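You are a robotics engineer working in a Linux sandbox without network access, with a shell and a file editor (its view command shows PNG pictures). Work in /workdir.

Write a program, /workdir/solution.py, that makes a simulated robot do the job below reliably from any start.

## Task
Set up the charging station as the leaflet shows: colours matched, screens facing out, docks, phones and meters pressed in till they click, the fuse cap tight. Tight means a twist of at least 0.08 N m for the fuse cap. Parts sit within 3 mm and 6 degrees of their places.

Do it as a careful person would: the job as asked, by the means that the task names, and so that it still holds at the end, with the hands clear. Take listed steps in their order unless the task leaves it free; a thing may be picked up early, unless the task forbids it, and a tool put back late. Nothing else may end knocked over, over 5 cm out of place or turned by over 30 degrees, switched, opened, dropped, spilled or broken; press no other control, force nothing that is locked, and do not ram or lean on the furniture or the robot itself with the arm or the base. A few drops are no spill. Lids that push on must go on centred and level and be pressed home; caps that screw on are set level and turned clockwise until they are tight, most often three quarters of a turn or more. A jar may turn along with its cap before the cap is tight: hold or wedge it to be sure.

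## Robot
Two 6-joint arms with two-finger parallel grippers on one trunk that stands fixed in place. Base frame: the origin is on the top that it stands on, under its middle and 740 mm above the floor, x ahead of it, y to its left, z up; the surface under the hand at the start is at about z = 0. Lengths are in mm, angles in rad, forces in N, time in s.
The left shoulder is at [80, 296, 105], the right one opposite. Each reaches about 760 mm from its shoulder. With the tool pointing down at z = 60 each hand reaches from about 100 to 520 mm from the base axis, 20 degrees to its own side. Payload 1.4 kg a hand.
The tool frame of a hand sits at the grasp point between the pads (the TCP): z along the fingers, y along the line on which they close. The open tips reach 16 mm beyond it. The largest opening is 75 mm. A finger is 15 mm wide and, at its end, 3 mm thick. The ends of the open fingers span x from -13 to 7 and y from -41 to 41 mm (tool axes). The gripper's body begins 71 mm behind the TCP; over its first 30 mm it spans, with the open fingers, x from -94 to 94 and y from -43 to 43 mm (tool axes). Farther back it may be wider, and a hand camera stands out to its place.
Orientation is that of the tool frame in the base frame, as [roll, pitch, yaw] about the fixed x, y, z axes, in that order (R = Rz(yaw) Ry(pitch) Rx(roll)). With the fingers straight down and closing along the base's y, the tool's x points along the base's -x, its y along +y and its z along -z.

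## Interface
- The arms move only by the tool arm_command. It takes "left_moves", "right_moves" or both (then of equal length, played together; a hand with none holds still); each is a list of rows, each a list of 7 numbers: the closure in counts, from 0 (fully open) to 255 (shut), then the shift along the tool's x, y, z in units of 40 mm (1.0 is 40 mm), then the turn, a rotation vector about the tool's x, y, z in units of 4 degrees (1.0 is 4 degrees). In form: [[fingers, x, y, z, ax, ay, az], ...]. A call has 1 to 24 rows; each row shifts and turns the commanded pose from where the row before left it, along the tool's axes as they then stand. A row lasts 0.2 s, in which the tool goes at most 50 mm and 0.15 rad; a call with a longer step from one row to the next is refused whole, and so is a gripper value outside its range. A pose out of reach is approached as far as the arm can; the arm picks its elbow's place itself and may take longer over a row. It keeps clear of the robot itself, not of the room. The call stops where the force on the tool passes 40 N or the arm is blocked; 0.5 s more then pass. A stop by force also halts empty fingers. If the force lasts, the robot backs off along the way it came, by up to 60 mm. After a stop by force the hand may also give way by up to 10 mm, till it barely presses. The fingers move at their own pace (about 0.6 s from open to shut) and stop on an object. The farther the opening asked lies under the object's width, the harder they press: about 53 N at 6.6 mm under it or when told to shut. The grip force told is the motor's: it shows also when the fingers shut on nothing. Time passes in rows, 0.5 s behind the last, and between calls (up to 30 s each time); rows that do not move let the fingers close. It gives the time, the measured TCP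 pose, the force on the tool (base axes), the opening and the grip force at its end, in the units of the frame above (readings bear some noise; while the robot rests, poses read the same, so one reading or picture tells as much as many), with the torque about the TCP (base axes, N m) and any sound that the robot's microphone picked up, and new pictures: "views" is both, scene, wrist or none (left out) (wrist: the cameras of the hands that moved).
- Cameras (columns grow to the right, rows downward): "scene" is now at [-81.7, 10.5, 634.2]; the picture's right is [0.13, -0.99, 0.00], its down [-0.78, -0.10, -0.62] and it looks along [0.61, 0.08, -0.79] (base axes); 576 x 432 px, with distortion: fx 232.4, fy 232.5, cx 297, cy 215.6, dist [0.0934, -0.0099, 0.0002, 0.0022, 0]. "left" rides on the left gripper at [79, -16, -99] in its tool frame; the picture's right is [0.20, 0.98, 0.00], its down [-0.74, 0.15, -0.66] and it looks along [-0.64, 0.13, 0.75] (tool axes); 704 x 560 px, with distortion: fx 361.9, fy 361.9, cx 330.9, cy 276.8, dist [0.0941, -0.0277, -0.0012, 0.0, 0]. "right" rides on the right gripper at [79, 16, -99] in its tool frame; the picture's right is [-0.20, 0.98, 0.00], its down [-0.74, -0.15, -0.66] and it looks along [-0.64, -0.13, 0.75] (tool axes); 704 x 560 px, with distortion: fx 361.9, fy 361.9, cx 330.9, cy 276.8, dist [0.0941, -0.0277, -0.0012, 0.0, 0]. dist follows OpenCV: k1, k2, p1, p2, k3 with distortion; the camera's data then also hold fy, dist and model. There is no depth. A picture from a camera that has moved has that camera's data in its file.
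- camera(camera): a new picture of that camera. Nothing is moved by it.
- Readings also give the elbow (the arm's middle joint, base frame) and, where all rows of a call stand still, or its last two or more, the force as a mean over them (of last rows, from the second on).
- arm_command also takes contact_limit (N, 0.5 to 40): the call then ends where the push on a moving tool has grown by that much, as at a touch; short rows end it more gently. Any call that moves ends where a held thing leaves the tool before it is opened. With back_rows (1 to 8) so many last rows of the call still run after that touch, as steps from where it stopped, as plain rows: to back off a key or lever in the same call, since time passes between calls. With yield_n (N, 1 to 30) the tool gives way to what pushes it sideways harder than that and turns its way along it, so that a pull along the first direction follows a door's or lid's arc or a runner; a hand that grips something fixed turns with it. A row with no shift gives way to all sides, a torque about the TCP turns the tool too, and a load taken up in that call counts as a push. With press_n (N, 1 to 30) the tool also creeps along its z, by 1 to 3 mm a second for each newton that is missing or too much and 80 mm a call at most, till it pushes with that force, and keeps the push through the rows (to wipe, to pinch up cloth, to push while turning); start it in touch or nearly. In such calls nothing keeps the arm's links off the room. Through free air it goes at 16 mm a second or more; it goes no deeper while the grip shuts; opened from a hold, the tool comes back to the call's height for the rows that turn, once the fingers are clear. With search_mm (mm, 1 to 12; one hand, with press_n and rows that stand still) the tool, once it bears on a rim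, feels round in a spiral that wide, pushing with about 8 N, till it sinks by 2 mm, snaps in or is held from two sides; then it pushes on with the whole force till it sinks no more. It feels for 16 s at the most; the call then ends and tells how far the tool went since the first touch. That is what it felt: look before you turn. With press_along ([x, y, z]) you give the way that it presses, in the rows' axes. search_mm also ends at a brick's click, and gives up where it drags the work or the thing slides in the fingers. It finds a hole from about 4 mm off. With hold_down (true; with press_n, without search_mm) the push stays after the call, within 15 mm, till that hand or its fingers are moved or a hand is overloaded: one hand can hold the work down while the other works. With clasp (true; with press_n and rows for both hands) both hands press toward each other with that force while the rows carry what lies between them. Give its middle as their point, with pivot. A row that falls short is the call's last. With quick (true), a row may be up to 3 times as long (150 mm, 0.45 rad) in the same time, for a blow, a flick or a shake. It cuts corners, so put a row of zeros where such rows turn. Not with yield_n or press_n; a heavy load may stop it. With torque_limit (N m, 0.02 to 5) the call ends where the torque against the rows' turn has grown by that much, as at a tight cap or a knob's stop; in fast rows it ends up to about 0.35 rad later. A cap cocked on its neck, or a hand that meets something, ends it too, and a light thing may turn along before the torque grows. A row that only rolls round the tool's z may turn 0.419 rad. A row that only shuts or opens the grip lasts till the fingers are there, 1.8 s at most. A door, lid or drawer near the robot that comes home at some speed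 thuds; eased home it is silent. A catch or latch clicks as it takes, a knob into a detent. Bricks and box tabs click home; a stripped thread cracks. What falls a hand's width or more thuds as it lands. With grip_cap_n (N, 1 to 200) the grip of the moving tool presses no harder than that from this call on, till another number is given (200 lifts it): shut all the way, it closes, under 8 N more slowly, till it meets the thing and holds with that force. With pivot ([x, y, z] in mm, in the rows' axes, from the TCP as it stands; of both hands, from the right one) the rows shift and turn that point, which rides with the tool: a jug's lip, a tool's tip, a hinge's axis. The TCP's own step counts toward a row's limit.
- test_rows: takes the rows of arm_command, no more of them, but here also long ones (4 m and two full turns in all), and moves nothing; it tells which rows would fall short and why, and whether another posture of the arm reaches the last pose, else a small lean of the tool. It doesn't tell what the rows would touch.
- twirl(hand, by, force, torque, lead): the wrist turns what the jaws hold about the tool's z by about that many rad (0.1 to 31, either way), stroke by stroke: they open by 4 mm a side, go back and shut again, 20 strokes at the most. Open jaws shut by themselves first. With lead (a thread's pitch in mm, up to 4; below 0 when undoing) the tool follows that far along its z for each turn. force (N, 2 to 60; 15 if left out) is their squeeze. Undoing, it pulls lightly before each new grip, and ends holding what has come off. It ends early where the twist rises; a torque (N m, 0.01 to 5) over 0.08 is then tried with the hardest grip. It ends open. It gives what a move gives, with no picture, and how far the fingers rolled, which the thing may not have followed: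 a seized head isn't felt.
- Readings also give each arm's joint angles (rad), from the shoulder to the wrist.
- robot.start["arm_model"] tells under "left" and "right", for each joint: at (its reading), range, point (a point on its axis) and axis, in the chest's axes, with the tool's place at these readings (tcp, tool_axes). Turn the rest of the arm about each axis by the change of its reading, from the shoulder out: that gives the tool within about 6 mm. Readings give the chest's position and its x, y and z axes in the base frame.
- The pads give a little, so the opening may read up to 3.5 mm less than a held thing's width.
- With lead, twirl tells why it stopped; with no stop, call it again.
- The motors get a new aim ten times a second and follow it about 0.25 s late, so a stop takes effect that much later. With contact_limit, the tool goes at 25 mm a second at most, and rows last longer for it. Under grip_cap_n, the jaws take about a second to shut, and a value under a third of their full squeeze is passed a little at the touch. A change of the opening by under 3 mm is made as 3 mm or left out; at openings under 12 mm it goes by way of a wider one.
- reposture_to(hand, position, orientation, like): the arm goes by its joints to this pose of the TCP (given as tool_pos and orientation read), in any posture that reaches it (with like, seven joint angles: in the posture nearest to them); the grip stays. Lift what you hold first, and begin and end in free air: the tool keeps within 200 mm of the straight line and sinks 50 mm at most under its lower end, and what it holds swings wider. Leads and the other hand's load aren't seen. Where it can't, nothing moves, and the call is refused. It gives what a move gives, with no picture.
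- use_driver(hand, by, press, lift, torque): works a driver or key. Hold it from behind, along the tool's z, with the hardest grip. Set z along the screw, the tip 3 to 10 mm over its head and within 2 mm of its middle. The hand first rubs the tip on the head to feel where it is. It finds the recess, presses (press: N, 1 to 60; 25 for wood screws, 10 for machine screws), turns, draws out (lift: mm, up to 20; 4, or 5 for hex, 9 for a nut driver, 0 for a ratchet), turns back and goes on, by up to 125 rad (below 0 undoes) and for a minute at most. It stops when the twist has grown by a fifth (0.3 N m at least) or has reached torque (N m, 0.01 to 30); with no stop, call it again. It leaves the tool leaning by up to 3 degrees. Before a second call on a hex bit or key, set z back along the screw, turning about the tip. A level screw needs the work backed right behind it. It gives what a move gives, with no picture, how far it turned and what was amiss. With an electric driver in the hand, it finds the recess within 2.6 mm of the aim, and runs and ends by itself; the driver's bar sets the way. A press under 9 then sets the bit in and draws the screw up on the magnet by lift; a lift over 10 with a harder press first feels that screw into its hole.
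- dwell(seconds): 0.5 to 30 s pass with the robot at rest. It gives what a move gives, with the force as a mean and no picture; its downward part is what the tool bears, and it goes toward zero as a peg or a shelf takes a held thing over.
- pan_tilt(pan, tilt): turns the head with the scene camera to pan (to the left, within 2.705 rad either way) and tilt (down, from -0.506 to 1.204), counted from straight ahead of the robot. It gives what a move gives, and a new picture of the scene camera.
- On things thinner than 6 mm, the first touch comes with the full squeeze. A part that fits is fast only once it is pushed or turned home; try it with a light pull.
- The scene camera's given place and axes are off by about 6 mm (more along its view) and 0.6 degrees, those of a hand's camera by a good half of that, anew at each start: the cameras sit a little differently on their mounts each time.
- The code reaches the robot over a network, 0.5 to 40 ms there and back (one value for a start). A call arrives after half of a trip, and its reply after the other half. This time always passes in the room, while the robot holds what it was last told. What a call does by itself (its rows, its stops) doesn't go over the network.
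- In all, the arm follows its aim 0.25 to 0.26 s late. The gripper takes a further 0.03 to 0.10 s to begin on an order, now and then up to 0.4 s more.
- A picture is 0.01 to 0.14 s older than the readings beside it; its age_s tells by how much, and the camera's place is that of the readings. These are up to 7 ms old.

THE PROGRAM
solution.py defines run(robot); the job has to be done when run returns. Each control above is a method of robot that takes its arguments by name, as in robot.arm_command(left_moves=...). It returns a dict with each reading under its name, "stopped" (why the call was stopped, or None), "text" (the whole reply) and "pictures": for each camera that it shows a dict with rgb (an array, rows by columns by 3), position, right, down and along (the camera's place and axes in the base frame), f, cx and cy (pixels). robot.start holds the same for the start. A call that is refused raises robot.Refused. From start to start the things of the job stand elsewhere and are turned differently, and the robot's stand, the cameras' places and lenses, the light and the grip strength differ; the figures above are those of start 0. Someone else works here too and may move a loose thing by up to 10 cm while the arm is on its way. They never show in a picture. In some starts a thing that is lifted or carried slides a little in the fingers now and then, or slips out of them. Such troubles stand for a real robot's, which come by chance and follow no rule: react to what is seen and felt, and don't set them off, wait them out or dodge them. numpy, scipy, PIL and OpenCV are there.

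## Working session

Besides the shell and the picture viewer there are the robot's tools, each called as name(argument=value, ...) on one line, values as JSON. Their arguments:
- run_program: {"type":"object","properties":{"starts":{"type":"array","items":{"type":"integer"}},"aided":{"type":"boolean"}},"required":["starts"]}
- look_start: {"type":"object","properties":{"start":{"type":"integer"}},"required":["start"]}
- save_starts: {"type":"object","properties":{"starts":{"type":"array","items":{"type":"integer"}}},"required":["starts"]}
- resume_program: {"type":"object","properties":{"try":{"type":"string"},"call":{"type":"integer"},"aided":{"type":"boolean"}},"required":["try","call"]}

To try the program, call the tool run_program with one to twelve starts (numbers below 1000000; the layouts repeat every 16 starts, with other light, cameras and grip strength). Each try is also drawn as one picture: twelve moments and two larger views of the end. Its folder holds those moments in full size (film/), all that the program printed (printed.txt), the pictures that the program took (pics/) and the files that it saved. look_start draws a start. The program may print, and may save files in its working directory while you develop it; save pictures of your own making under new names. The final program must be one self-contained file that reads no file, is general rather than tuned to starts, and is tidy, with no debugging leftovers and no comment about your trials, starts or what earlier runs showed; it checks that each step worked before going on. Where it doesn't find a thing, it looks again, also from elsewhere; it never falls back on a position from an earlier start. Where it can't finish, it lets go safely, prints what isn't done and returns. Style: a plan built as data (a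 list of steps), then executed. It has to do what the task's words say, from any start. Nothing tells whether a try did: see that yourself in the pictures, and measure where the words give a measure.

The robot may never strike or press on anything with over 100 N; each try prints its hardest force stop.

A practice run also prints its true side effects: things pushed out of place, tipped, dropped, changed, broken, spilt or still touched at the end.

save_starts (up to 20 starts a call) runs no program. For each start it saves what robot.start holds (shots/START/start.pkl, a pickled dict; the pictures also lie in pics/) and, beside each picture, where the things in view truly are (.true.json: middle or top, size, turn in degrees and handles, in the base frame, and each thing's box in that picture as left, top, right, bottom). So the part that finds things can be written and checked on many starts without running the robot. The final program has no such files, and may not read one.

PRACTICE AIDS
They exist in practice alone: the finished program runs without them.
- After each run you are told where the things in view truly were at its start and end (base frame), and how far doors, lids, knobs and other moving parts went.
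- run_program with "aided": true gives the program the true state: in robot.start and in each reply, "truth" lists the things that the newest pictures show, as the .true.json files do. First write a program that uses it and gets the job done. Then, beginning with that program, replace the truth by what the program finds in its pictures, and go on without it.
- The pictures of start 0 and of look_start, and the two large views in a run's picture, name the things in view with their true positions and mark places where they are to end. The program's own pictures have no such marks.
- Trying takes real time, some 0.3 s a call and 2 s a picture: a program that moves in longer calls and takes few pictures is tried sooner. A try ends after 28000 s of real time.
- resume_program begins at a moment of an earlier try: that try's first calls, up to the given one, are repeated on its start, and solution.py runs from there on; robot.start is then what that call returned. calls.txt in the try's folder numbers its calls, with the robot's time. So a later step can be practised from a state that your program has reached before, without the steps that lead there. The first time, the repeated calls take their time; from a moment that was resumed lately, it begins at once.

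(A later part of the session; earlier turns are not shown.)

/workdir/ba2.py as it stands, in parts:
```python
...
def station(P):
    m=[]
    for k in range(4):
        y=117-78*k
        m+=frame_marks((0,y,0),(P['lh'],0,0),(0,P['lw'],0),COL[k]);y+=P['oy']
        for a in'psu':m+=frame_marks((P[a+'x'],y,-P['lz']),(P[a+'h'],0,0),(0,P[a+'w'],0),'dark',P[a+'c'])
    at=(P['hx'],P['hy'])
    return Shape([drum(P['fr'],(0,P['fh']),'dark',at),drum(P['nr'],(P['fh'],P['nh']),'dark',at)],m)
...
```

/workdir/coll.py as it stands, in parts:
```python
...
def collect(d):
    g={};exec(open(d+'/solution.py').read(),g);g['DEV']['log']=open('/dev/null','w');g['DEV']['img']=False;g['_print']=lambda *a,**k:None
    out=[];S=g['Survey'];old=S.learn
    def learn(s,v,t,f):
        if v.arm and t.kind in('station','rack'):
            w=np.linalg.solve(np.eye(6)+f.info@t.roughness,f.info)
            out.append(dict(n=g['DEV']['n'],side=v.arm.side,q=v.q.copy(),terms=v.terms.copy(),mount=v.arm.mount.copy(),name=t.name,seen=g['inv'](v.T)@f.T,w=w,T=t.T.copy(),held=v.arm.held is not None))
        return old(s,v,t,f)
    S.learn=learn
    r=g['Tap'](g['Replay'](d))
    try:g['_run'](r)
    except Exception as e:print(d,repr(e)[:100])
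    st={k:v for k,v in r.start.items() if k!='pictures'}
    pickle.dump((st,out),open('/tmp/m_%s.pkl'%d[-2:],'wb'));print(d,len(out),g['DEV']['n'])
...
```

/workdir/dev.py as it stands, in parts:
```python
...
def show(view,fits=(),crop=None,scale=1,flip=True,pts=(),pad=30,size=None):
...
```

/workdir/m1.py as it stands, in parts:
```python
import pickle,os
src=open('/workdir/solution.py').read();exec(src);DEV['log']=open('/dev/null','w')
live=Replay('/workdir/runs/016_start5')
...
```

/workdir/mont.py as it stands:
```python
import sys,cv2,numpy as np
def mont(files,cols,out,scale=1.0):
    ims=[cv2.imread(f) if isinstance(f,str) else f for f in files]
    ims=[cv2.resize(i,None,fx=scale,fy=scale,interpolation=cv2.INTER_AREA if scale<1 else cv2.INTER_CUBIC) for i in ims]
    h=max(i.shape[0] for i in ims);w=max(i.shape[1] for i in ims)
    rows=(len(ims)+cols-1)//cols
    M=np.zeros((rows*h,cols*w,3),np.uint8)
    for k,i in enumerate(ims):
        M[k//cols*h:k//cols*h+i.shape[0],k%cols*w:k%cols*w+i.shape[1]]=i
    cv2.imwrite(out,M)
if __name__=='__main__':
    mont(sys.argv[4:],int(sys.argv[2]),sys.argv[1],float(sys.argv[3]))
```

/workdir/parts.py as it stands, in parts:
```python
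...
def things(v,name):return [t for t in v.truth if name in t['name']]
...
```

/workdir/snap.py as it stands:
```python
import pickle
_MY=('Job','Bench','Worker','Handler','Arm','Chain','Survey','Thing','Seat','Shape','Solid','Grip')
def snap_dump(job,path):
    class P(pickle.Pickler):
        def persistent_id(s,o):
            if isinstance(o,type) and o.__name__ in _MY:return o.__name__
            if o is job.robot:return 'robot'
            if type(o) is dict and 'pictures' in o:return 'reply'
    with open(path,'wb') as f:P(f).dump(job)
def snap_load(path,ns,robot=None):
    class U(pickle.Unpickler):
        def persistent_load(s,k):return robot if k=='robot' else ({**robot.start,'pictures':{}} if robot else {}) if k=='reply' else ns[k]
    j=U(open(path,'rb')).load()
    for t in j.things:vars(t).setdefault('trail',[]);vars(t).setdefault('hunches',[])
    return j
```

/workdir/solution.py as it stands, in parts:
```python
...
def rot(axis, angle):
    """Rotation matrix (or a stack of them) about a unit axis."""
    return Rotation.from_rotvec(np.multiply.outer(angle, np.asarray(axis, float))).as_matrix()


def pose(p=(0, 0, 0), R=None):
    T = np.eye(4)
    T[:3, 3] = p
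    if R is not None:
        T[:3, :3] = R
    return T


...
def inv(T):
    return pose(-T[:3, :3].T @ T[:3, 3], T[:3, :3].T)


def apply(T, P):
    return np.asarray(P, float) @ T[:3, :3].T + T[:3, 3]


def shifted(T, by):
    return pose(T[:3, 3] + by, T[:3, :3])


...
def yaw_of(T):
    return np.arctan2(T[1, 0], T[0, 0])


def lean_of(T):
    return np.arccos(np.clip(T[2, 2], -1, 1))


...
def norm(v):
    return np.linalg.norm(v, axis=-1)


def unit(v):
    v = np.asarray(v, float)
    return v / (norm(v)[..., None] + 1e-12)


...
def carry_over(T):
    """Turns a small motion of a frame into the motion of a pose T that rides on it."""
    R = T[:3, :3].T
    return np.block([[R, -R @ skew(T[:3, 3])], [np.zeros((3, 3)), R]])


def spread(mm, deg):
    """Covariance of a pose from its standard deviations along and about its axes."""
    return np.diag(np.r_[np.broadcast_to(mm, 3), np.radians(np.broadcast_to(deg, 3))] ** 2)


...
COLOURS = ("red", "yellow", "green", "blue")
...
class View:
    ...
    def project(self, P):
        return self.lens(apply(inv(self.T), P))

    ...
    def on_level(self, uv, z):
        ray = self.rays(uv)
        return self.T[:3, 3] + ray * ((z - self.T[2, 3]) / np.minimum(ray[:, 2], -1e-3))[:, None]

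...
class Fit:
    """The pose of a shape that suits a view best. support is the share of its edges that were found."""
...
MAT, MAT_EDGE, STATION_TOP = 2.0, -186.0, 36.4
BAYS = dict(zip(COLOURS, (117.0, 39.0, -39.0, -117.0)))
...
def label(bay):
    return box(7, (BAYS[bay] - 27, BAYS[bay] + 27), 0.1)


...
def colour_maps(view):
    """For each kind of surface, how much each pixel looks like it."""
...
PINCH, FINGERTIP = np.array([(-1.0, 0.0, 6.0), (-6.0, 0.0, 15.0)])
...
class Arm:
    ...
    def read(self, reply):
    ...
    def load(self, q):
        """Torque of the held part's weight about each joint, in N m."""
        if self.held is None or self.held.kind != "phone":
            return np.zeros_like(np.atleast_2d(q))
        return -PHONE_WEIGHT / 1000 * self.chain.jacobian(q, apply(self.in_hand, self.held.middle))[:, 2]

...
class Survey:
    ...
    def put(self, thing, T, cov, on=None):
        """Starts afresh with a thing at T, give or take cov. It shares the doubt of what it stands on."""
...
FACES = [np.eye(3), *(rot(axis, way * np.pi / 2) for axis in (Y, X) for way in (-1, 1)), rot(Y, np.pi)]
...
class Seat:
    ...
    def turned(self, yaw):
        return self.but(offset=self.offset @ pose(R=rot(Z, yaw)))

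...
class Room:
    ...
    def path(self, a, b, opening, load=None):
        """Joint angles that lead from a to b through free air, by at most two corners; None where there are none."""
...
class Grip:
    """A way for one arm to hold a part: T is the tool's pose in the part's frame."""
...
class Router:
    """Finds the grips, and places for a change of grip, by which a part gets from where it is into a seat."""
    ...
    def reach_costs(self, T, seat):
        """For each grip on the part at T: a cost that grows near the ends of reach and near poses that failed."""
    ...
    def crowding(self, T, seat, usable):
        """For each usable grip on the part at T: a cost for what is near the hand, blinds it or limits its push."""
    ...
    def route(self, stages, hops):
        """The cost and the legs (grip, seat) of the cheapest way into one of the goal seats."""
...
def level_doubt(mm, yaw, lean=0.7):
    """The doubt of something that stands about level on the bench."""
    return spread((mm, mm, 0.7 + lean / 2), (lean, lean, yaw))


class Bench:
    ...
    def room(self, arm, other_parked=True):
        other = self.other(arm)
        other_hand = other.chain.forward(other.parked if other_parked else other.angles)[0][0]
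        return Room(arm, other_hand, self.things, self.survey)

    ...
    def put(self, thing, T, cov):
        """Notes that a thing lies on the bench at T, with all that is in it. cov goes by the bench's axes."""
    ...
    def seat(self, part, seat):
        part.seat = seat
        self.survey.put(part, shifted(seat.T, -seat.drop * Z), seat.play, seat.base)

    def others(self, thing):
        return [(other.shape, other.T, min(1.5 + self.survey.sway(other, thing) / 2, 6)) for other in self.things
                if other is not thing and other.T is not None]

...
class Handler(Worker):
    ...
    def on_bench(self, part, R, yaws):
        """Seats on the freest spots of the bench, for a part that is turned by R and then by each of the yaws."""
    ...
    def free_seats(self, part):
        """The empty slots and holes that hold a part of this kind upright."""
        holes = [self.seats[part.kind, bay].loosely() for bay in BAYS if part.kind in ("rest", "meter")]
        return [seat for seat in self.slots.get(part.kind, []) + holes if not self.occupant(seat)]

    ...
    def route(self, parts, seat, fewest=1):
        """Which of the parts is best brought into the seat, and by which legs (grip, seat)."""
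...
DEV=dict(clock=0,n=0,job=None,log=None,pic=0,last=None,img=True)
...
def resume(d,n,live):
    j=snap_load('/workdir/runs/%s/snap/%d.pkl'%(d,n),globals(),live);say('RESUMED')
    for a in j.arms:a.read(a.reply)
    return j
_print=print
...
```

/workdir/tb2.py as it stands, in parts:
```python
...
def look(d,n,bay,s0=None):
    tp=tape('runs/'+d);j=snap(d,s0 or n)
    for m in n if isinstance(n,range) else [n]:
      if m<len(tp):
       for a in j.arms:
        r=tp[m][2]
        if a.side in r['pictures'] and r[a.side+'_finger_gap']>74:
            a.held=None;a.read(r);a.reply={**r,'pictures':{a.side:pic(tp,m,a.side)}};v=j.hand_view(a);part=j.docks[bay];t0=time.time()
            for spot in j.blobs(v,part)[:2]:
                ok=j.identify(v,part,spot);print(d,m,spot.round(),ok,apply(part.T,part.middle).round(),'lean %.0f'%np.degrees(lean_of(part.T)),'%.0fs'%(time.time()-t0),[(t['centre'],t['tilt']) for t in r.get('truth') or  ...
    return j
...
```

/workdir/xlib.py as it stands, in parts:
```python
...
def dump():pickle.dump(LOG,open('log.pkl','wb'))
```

View /workdir/v/phone.png

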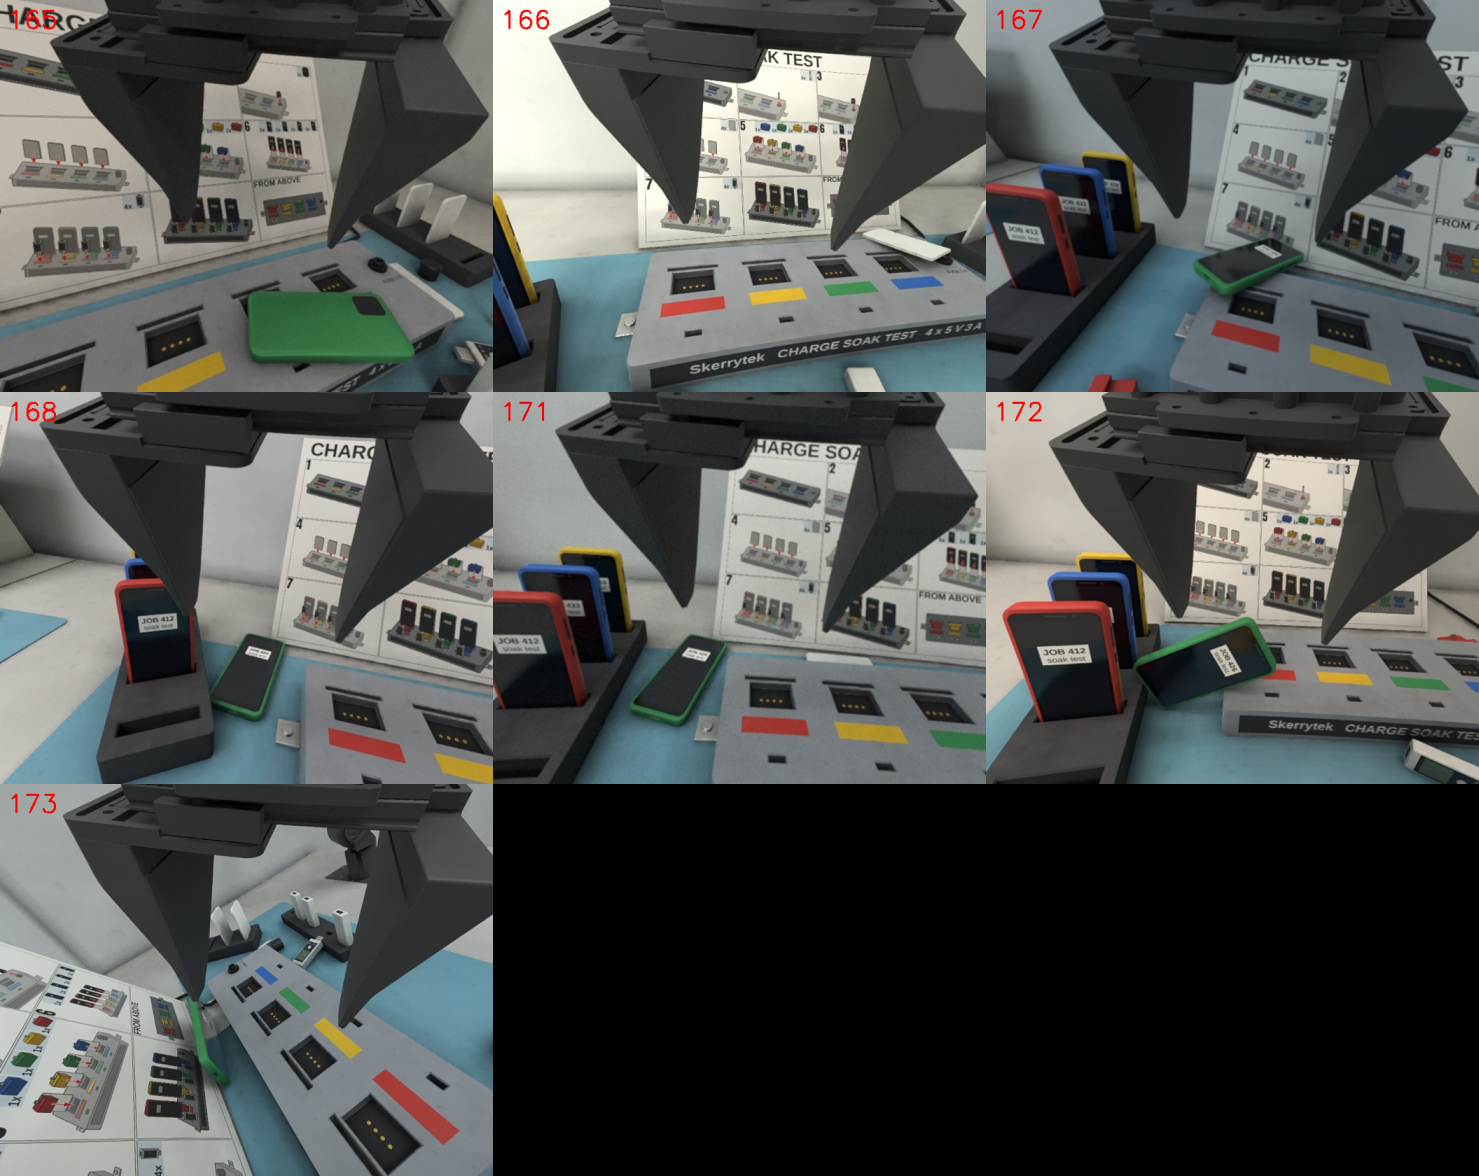

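View /workdir/v/cap.png

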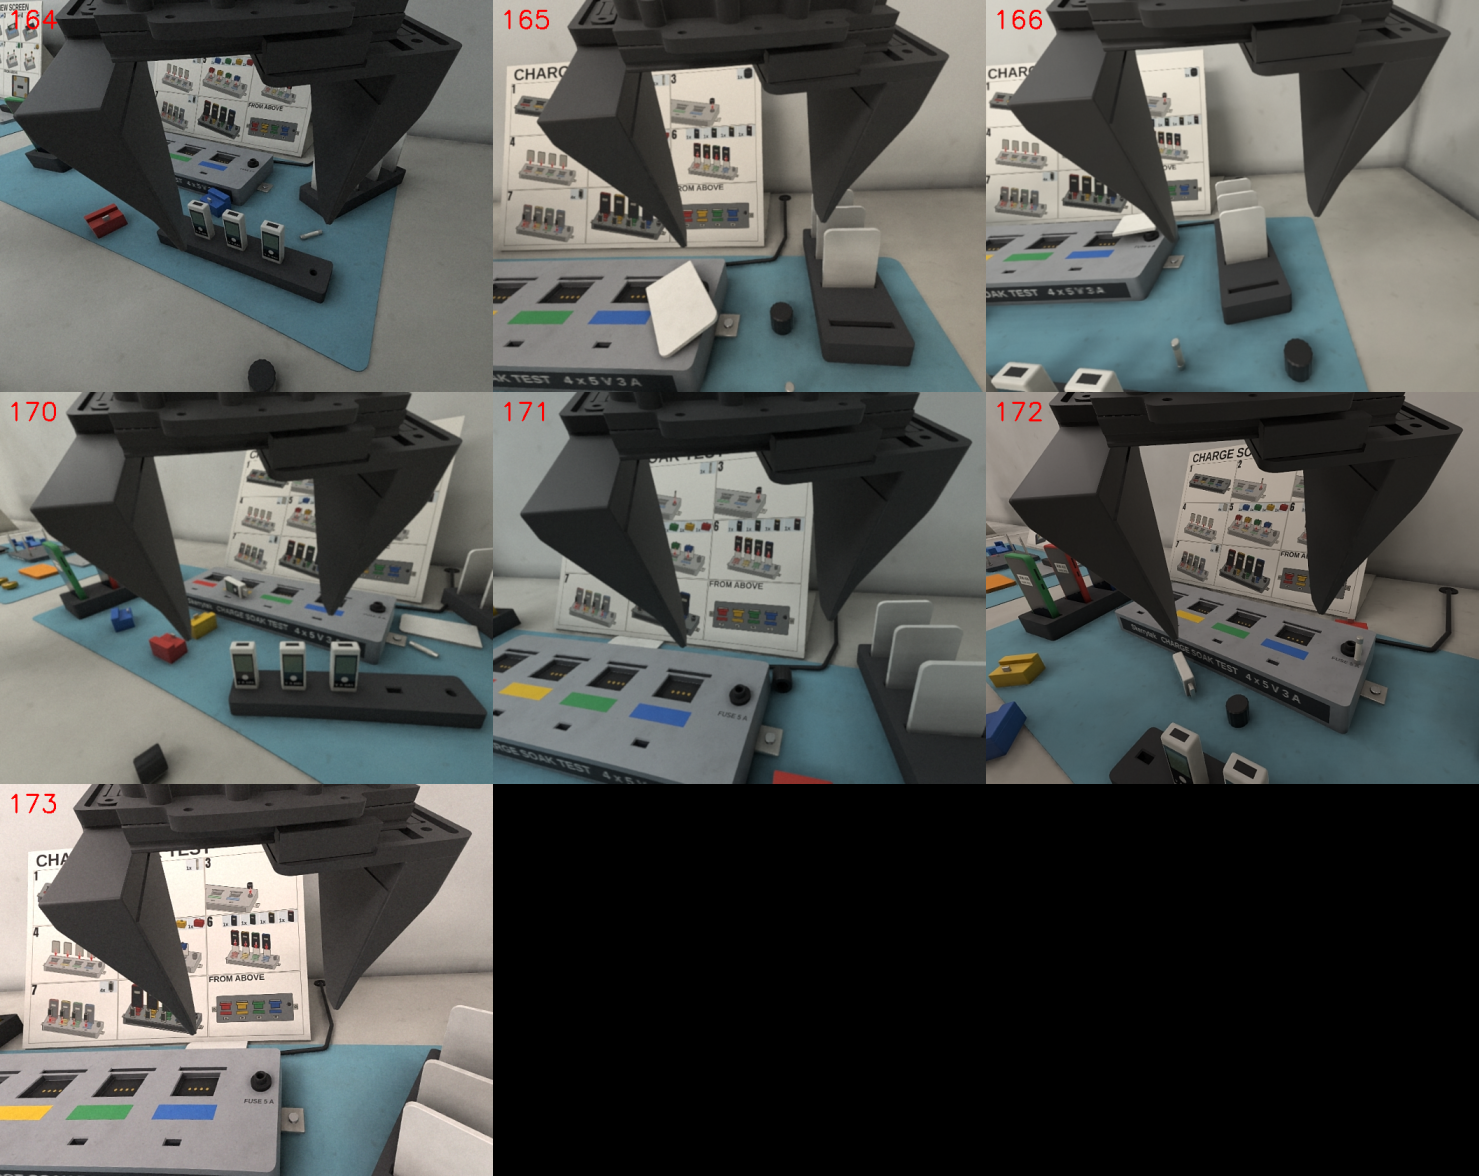

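```bash
cd /workdir && cat > /tmp/st.py <<'EOF'
import sys,pickle,time,collections
sys.path.insert(0,'/workdir')
exec(open('/workdir/solution.py').read())
DEV['log']=open('/dev/null','w');DEV['img']=False
exec(open('/tmp/stray.py').read())
cases=pickle.load(open('/tmp/cases.pkl','rb'));G=collections.defaultdict(list)
for c in cases:G[c['d'],c['name']].append(c)
ims=[]
for (d,name),cs in G.items():
    if not name.endswith(sys.argv[1]):continue
    views=[]
    for c in cs:
        j=snap_load('%s/snap/%d.pkl'%(d,c['n']),globals());arm=j.arms[c['side']=='right']
        v=j.survey.view(c['pic'],arm);views.append(v)
    part=[t for t in j.things if t.name==name and (t.seat is None or t.kind in('cap',) or t in j.unsure)][-1]
    part.T=None;t0=time.time()
    tr=[t for c in cs for t in c['truth'] or [] if name.split()[-1] in t['name']]
    spot=cs[0]['place'][:3,3]
    r=stray_pose(j,views,part,spot)
    if r is None:_print(d[-3:],name,'none %.0fs'%(time.time()-t0));fits=[]
    else:
        score,fits=r;T=fits[-1].T;m=apply(T,part.middle);t=min(tr,key=lambda t:norm(t['centre']-m)) if tr else None
        _print(d[-3:],name,'%.2f'%score,['%.2f/%d'%(f.support,f.count) for f in fits],m.round(),'lean %.0f'%np.degrees(lean_of(T)),t and (t['centre'],t.get('tilt')),'%.0fs'%(time.time()-t0))
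        pickle.dump((cs[-1]['n'],j.things.index(part),T),open('%s/stray_%s.pkl'%(d,part.kind),'wb'))
    for k,v in enumerate(views):
        im=show(v,[f for f in fits if f.view is v],flip=True);im=cv2.resize(im,(422,336),interpolation=cv2.INTER_AREA);cv2.putText(im,d[-3:],(5,25),0,.8,(0,0,255),2);ims.append(im)
while len(ims)%6:ims.append(ims[0]*0)
cv2.imwrite('/workdir/v/a.png',np.vstack([np.hstack(ims[i:i+6]) for i in range(0,len(ims),6)]))
EOF
cat > /tmp/stray.py <<'EOF'
def outlines(view, look, known):
    """The outlines of the patches that stand out in a look. known: (points, margin) to leave out."""
    light = view.image.min(2)
    shade = colour_maps(view)[look] if look in COLOURS else 1 - light if look == "dark" else light / light.max()
    shade = (255 * shade.clip(0, 1)).astype(np.uint8)
    for points in known:
        if apply(inv(view.T), points)[:, 2].min() > 10:
            cv2.fillConvexPoly(shade, cv2.convexHull(np.rint(view.project(points)).astype(np.int32)), 0)
    finder = cv2.MSER_create(4, 60, 40000, 0.5, 0.3)
    finder.setPass2Only(True)
    return [cv2.convexHull(pixels)[:, 0] for pixels in finder.detectRegions(shade)[0]]


def outline_poses(view, corners, outline):
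    """Poses that give a convex body an outline, each with how many mm it is off, the best first."""
    rays, chance = unit(view.rays(outline)), np.random.default_rng(0)
    ahead = unit(rays.max(0) + rays.min(0))
    ways = rot(ahead, np.arange(24) * np.pi / 12) @ unit(np.cross(ahead, view.T[:3, 0]))
    A = np.c_[(rays @ ways.T / (rays @ ahead)[:, None]).max(0), -ways]
    turns, far = Rotation.random(1500, rng=chance), 300.0
    for shake in (0.15, 0.08, 0.04, 0):
        P = corners @ turns.as_matrix().transpose(0, 2, 1)
        reach = (P @ ways.T / (1 + P @ ahead / far)[..., None]).max(1)
        x = reach @ np.linalg.pinv(A, 1e-6).T
        middles = view.T[:3, 3] + x[:, :1] * ahead + x[:, 1:]
        low = middles[:, 2] + P[..., 2].min(1)
        off = (reach - x @ A.T).std(1) + 0.05 * np.maximum(abs(low - 20) - 25, 0)
        best = np.argsort(off)[:40]
        far, found = max(x[best[0], 0], 150), [(off[k], pose(middles[k], turns[k].as_matrix())) for k in best]
        turns = Rotation.from_rotvec(chance.normal(0, shake, (400, 3))) * turns[np.tile(best, 10)]
    return found


def stray_pose(self, views, part, spot):
    look = {"phone": part.name.split()[0], "cap": "dark"}.get(part.kind, "white")
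    known = [apply(t.T, s.points) for t in self.things[6:] if t.T is not None and t is not part for s in t.shape.solids]
    body = part.shape.solids[0]
    corners = body.points - body.middle
    guesses = []
    for view in views:
        for outline in outlines(view, look, known + ([apply(self.station.T, label(look).points)] if look in BAYS else [])):
            ground = view.on_level(outline, 20)
            size = norm(ground[:, None] - ground).max() / (2 * body.radius)
            if norm((ground.mean(0) - spot)[:2]) < 160 and 0.5 < size < 2:
                guesses += [(off, T, view) for off, T in outline_poses(view, corners, outline)]
    guesses.sort(key=lambda g: g[0])
    tried, found = [], []
    for off, T, first in guesses:
        P = apply(T, corners)
        if len(tried) < 10 and all(norm(P[:, None] - Q).min(1).max() > 0.2 * body.radius for Q in tried):
            tried.append(P)
            for flip in (np.eye(3), *(rot(axis, np.pi) for axis in (X, Y, Z))):
                U = T @ pose(R=flip) @ pose(-body.middle)
                A = carry_over(pose(-body.middle))
                sight = unit(T[:3, 3] - first.T[:3, 3]) @ U[:3, :3]
                cov, fits = A @ spread(2, 5) @ A.T + block_diag(100 * np.outer(sight, sight), np.zeros((3, 3))), []
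                for view in sorted(views, key=lambda view: view is not first):
                    fits.append(Fit(view, part.shape, U, cov, self.others(part)))
                    if fits[-1].support > 0.5:
                        U, cov = fits[-1].T, 2 * fits[-1].cov + A @ spread(1.5, 1.5) @ A.T
                    elif len(fits) == 1:
                        break
                found.append((sum((f.support - 0.45) * f.count ** 0.5 for f in fits), fits))
    return max(found, key=lambda f: f[0]) if found else None
EOF
sed -n '/^def show/,/^from mont/p' dev.py | head -20; python /tmp/st.py phone 2>&1 | tail -20
```

```text
def show(view,fits=(),crop=None,scale=1,flip=True,pts=(),pad=30,size=None):
    im=(255*np.clip(view.image/1.25,0,1)**.7).astype(np.uint8)[...,::-1]
    if crop is True:
        uv=np.concatenate([f.edges.uv for f in fits if f.count>=6]+[p for p in pts]);lo=np.maximum(uv.min(0)-pad,0).astype(int);hi=np.minimum(uv.max(0)+pad,view.size).astype(int);crop=(*lo,*hi)
    x0,y0,x1,y1=crop or (0,0,*view.size)
    if size:scale=min(size[0]/(x1-x0),size[1]/(y1-y0))
    im=cv2.resize(np.ascontiguousarray(im[y0:y1,x0:x1]),None,fx=scale,fy=scale,interpolation=cv2.INTER_CUBIC)
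    def dots(uv,col):
        for u in np.rint((uv-(x0,y0)+.5)*scale-.5).astype(int):
            if 0<=u[0]<im.shape[1] and 0<=u[1]<im.shape[0]:im[u[1]:u[1]+1+(scale>2.5),u[0]:u[0]+1+(scale>2.5)]=col
    for f in fits:
        if f.count>=6:dots(f.edges.uv[f.hits],(0,255,0));dots(f.edges.uv[~f.hits],(255,0,255))
    for p in pts:dots(p,(0,255,255))
    return np.ascontiguousarray(im[::-1,::-1]) if flip else im
from mont import mont
Traceback (most recent call last):
  File "/tmp/st.py", line 19, in <module>
    r=stray_pose(j,views,part,spot)
  File "<string>", line 58, in stray_pose
  File "<string>", line 1609, in others
  File "<string>", line 1094, in sway
  File "<string>", line 44, in inv
TypeError: 'NoneType' object is not subscriptable
```

```bash
cd /workdir && sed -i 's/part.T=None;t0=/t0=/' /tmp/st.py && sed -i 's/^    spot=cs\[0\].*/    spot=cs[0]["place"][:3,3];j.suspect(part,spot)/' /tmp/st.py && python /tmp/st.py phone 2>&1 | tail -20
```

```text
165 green phone 16.80 ['1.00/99', '1.00/98', '0.98/125'] [401. -27.  41.] lean 91 ([402.0, -29.0, 41.0], 90) 8s
166 green phone 5.38 ['0.88/160', '0.00/0', '0.00/0'] [305. 262.  30.] lean 112 ([309.0, 260.0, 29.0], 69) 4s
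167 green phone 10.21 ['0.62/283', '0.67/267', '0.69/248'] [498. 329.  40.] lean 99 ([495.0, 322.0, 40.0], 99) 7s
168 green phone 19.04 ['0.93/244', '0.67/276', '0.92/283'] [447. 326.   7.] lean 89 ([446.0, 314.0, 7.0], 90) 8s
171 green phone 15.73 ['0.93/95', '0.94/110', '0.99/122'] [512. 290.   6.] lean 89 ([494.0, 302.0, 7.0], 90) 9s
172 green phone 25.24 ['0.99/337', '0.90/271', '0.88/342'] [378. 285.  59.] lean 59 ([393.0, 275.0, 58.0], 59) 9s
173 green phone 2.95 ['0.52/207', '0.57/193', '0.48/58'] [535. -80.  34.] lean 87 ([523.0, -85.0, 34.0], 87) 3s
```

View /workdir/v/a.png

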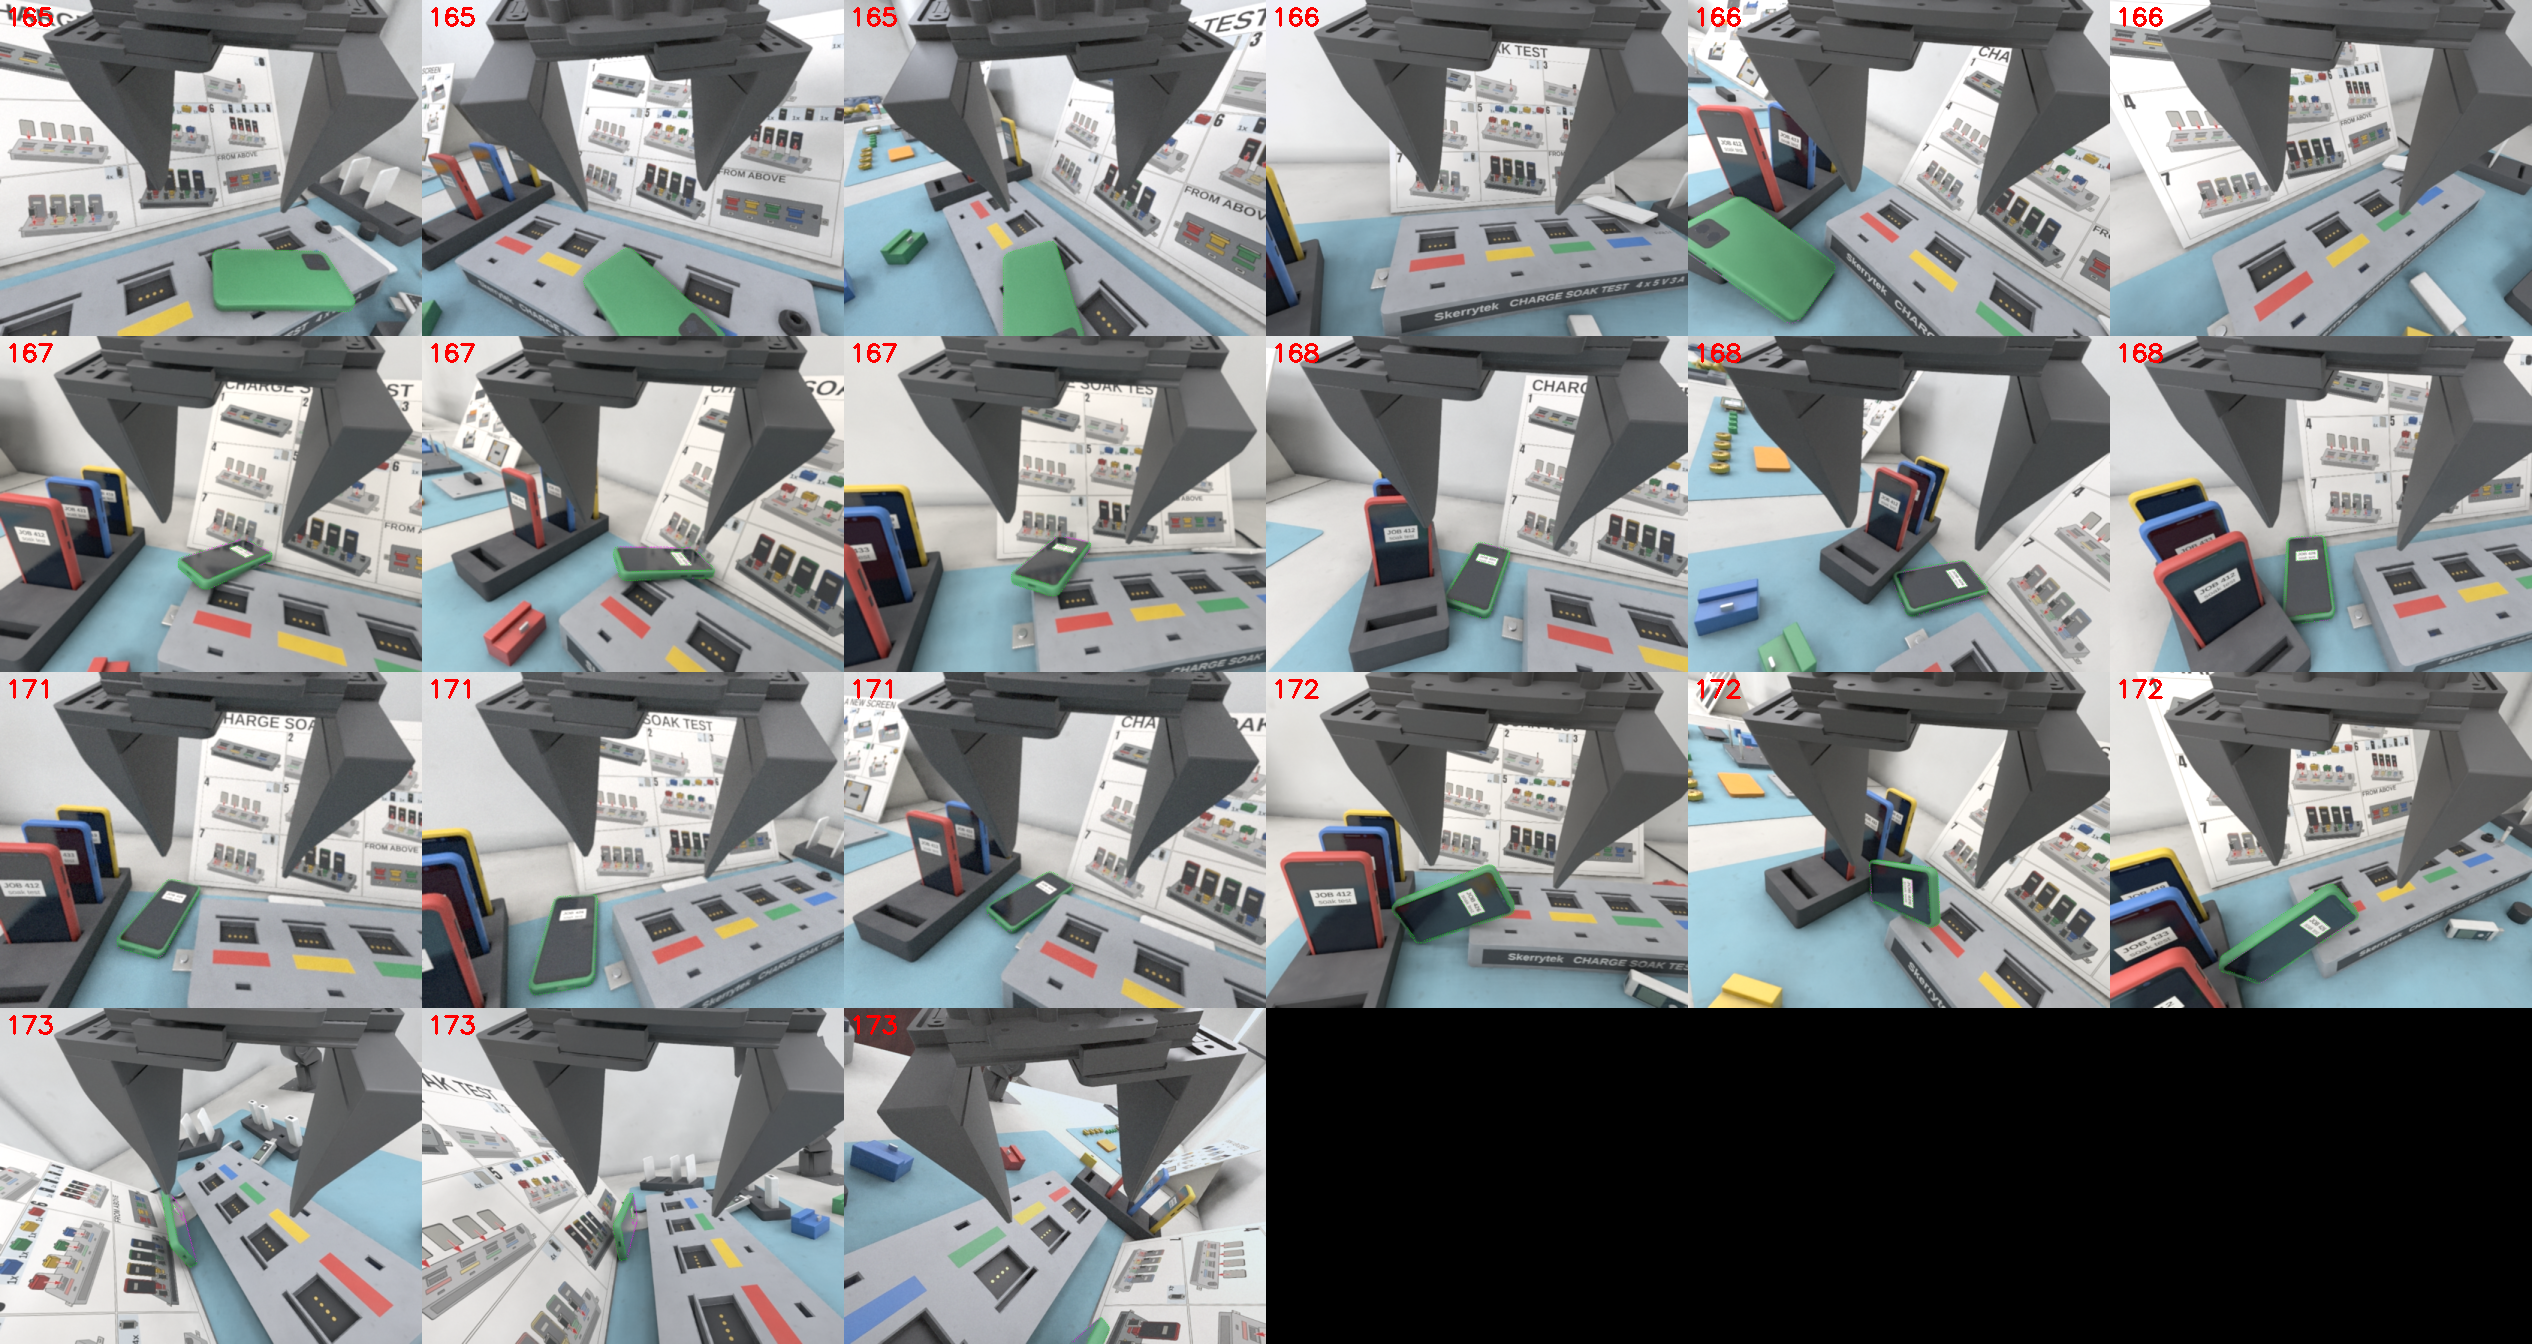

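```bash
cd /workdir && for k in rest meter fuse cap; do python /tmp/st.py $k 2>&1 | tail -12; cp v/a.png v/$k.png; done
```

```text
165 back rest 11.66 ['0.98/86', '0.97/67', '0.88/34'] [ 418. -126.   44.] lean 91 ([419.0, -127.0, 44.0], 90) 4s
166 back rest 13.89 ['0.97/98', '0.96/76', '0.97/68'] [472. -56.  43.] lean 101 ([470.0, -57.0, 43.0], 102) 4s
167 back rest 13.95 ['1.00/64', '1.00/73', '0.98/85'] [501.  58.  38.] lean 55 ([499.0, 48.0, 32.0], 125) 4s
168 back rest 11.88 ['0.97/72', '0.95/56', '1.00/46'] [ 453. -160.    5.] lean 90 ([436.0, -168.0, 4.0], 90) 5s
170 back rest 15.58 ['0.98/104', '0.98/105', '0.98/81'] [ 485. -256.    4.] lean 90 ([475.0, -258.0, 4.0], 90) 5s
171 back rest 6.03 ['0.87/85', '0.33/124', '0.83/86'] [474. 124.  77.] lean 130 ([517.0, 112.0, 4.0], 90) 3s
172 back rest 14.72 ['1.00/83', '1.00/84', '1.00/72'] [ 409. -224.   52.] lean 0 ([409.0, -230.0, 51.0], 0) 3s
173 back rest 12.61 ['0.90/82', '0.86/124', '0.89/80'] [ 502. -149.   72.] lean 134 ([516.0, -114.0, 4.0], 90) 3s
164 meter 15.42 ['0.92/149', '0.85/142', '0.88/137'] [408. 233.  45.] lean 91 ([390.0, 240.0, 42.0], 90) 5s
165 meter 0.73 ['1.00/10', '0.00/0', '0.00/5'] [372.  72.  13.] lean 114 ([319.0, -106.0, 41.0], 0) 3s
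166 meter 10.17 ['0.98/49', '0.93/45', '0.89/54'] [320.  82.   4.] lean 97 ([320.0, 81.0, 8.0], 90) 6s
167 meter 6.06 ['0.97/32', '0.58/33', '0.80/46'] [320. 130.   9.] lean 90 ([315.0, 124.0, 8.0], 90) 5s
168 meter 15.24 ['0.97/160', '0.97/97', '0.74/148'] [301.  66.  22.] lean 59 ([291.0, 60.0, 22.0], 58) 4s
170 meter 7.58 ['0.94/35', '0.61/51', '0.98/45'] [408.  35.  49.] lean 87 ([397.0, 22.0, 48.0], 90) 5s
171 meter 17.47 ['0.98/154', '0.80/147', '0.97/162'] [333. -37.   7.] lean 90 ([322.0, -29.0, 8.0], 90) 6s
172 meter 13.10 ['0.84/151', '0.85/164', '0.71/154'] [329.  76.  15.] lean 90 ([337.0, 67.0, 14.0], 90) 7s
173 meter 18.79 ['1.00/138', '0.98/122', '0.97/151'] [ 334. -136.   16.] lean 105 ([323.0, -141.0, 16.0], 105) 8s
164 fuse 4.64 ['0.90/48', '0.41/46', '0.73/41'] [ 367. -176.   -1.] lean 135 ([351.0, -174.0, 5.0], 90) 4s
165 fuse 9.18 ['0.93/46', '0.88/43', '0.91/44'] [ 362. -223.   16.] lean 6 ([361.0, -226.0, 18.0], 0) 4s
166 fuse 2.82 ['0.54/24', '0.60/20', '0.88/16'] [367. -62.  30.] lean 42 ([296.0, -169.0, 18.0], 0) 3s
167 fuse 9.68 ['0.94/35', '0.95/55', '0.91/45'] [376. -11.  20.] lean 1 ([367.0, -9.0, 18.0], 0) 4s
168 fuse 8.35 ['1.00/36', '1.00/25', '0.95/21'] [ 303. -219.   31.] lean 4 ([285.0, -225.0, 24.0], 0) 4s
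170 fuse 4.72 ['0.67/46', '0.69/42', '0.81/21'] [ 430. -247.   -2.] lean 91 ([419.0, -246.0, 5.0], 90) 3s
171 fuse 1.40 ['0.74/34', '0.58/19', '0.30/30'] [ 431. -131.   14.] lean 123 ([385.0, -174.0, 18.0], 0) 3s
172 fuse 4.44 ['0.81/37', '0.51/35', '0.76/37'] [423. -93.  47.] lean 0 ([424.0, -98.0, 52.0], 0) 2s
173 fuse 7.08 ['0.76/33', '0.94/36', '0.92/25'] [ 366. -258.    1.] lean 91 ([351.0, -263.0, 5.0], 90) 5s
164 fuse cap 9.22 ['0.90/52', '0.90/30', '1.00/40'] [ 186. -193.   12.] lean 0 None 6s
165 fuse cap 10.67 ['1.00/43', '1.00/45', '0.94/48'] [ 432. -217.    8.] lean 178 None 8s
166 fuse cap 10.61 ['1.00/50', '1.00/52', '1.00/25'] [ 303. -265.   10.] lean 0 None 4s
170 fuse cap 0.68 ['0.59/46', '0.41/32', '0.00/0'] [165. -78.  25.] lean 18 None 5s
171 fuse cap 0.00 ['0.00/0'] [625. -91.  12.] lean 82 None 11s
172 fuse cap 10.45 ['0.93/44', '1.00/44', '0.96/50'] [326.  -3.  12.] lean 0 None 12s
173 fuse cap 3.93 ['1.00/51', '0.00/0', '0.00/0'] [ 355. -216.   12.] lean 90 None 11s
```

```bash
cd /workdir && sed -n 1,99p src/40_chain.py | grep -n "def tool_axes" -A8; cat > /tmp/rt.py <<'EOF'
import sys,pickle,time,glob
sys.path.insert(0,'/workdir')
exec(open('/workdir/solution.py').read())
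DEV['log']=open('/dev/null','w');DEV['img']=False
def stray_grips(part, arm):
    """Grips from all sides that face upward, on a part that lies anyhow."""
    grips, half = [], np.ptp(part.shape.solids[0].points, axis=0) / 2
    middle = part.shape.solids[0].middle
    for k in (0, 1) if half[0] > 5.5 else (1,):
        for across, angle in itertools.product((np.eye(3)[k], -np.eye(3)[k]), np.radians(range(0, 360, 8))):
            along = rot(across, angle) @ Z
            if along @ part.T[2, :3] < -0.45:
                R = np.c_[np.cross(across, along), across, along]
                side = -np.sign(along[1 - k]) * np.eye(3)[1 - k]
                for share, out in itertools.product((-0.3, 0.1, 0.5), (0, 10, 12)):
                    point = middle + share * half[2] * Z + (out - half[1 - k]) * side * (out > 0)
                    grips.append(Grip(arm, pose(point, R) @ pose(-PINCH), 2 * half[k], abs(share - 0.1) + out / 12))
    return grips
good={'phone':(165,166,167,168,171,172),'rest':(165,166,167,168,170),'meter':(164,166,167,168,170,171,172,173),'fuse':(165,167,170,173)}
for kind in sys.argv[1:]:
  for s in good[kind]:
    d='runs/038_start%d'%s;n,i,T=pickle.load(open(d+'/stray_%s.pkl'%kind,'rb'))
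    j=snap_load('%s/snap/%d.pkl'%(d,n),globals());part=j.things[i]
    T=shifted(T,max(0,MAT-apply(T,part.corners)[:,2].min())*Z)
    if kind=='fuse':
        up=inv(T)[:3,:3]@Z;T=T@pose(R=rot(Z,np.arctan2(up[1],up[0])))
    j.put(part,T,level_doubt(1,1));part.seat.depth=0
    rooms={arm:j.room(arm) for arm in j.arms};t0=time.time()
    grips=[g for a in j.arms for g in stray_grips(part,a)]
    out=[]
    face=max(FACES[:5],key=lambda f:f[2]@T[2,:3])
    for goals in ([q.turned(np.radians(t)) for q in j.free_seats(part) for t in (range(0,360,30) if kind=='fuse' else (0,180))],j.on_bench(part,face,range(0,360,45))):
        R=Router(part,grips,goals,rooms,j.setbacks);c,legs=R.route((),1)
        out.append('%.1f '%c+' '.join('%s tilt%.0f pinch%s w%.0f ->%s %s yaw %.0f'%(g.arm.side[0],np.degrees(np.arccos(-g.T[2,2])),apply(g.T,PINCH).round(),g.width,q.base and q.base.kind,q.T[:2,3].round(),np.degrees(yaw_of(q.T))) for g,q in legs))
        if legs:break
    c0=R.reach_costs(part.T,part.seat);c1=R.crowding(part.T,part.seat,np.isfinite(c0))
    _print(s,kind,'up',T[2,:3].round(1),len(grips),np.isfinite(c0).sum(),np.isfinite(c1).sum(),' | '.join(out),'%.0fs'%(time.time()-t0))
EOF
python /tmp/rt.py phone rest meter fuse 2>&1 | tail -30
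```

```text
97:def tool_axes(yaw, tilt):
98-    """Fingers down, heading along yaw and tipped forward by tilt (both in degrees)."""
99-    return rot(Z, np.radians(yaw)) @ rot(Y, -np.radians(tilt)) @ DOWN
165 phone up [ 1. -0. -0.] 576 195 1 inf  | inf  4s
166 phone up [ 0.9  0.  -0.4] 576 172 28 inf  | inf  3s
167 phone up [-1.  -0.1 -0.1] 576 58 22 inf  | inf  4s
168 phone up [-1.  0.  0.] 576 64 8 inf  | inf  3s
171 phone up [1. 0. 0.] 576 51 7 inf  | inf  4s
172 phone up [-0.1  0.9  0.5] 252 142 0 inf  | inf  0s
165 rest up [ 1.  -0.2 -0. ] 540 74 0 inf  | inf  0s
166 rest up [ 1.  -0.1 -0.2] 576 99 34 inf  | inf  3s
167 rest up [0.8 0.1 0.6] 576 69 34 inf  | inf  0s
168 rest up [1. 0. 0.] 576 100 0 inf  | inf  0s
170 rest up [-1.  0. -0.] 576 172 5 inf  | inf  3s
164 meter up [-1.  0. -0.] 576 228 28 inf  | inf  5s
166 meter up [ 1.   0.1 -0.1] 576 183 0 inf  | inf  1s
167 meter up [1. 0. 0.] 576 76 0 inf  | inf  0s
168 meter up [-0.7  0.4  0.5] 972 317 114 1.5 r tilt60 pinch[-6.  0. 39.] w24 ->station [346. -16.] yaw 2 0s
170 meter up [-0.2 -1.   0.1] 576 263 8 inf  | inf  5s
171 meter up [-1.  0. -0.] 576 171 9 inf  | 3.4 l tilt92 pinch[-6.  0. 39.] w24 ->None [315. 441.] yaw 45 6s
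172 meter up [ 0. -1.  0.] 576 219 10 inf  | inf  2s
173 meter up [-1.   0.  -0.3] 576 136 26 inf  | inf  5s
165 fuse up [ 0.1 -0.   1. ] 576 77 51 inf  | 0.6 r tilt12 pinch[ 0.  0. 24.] w6 ->None [ 225. -116.] yaw -45 1s
167 fuse up [0. 0. 1.] 576 237 35 inf  | 1.8 l tilt4 pinch[-9.  0. 18.] w6 ->None [282. 454.] yaw -45 1s
170 fuse up [ 1. -0. -0.] 576 112 7 inf  | inf  4s
173 fuse up [ 1. -0. -0.] 576 72 0 inf  | inf  0s
```

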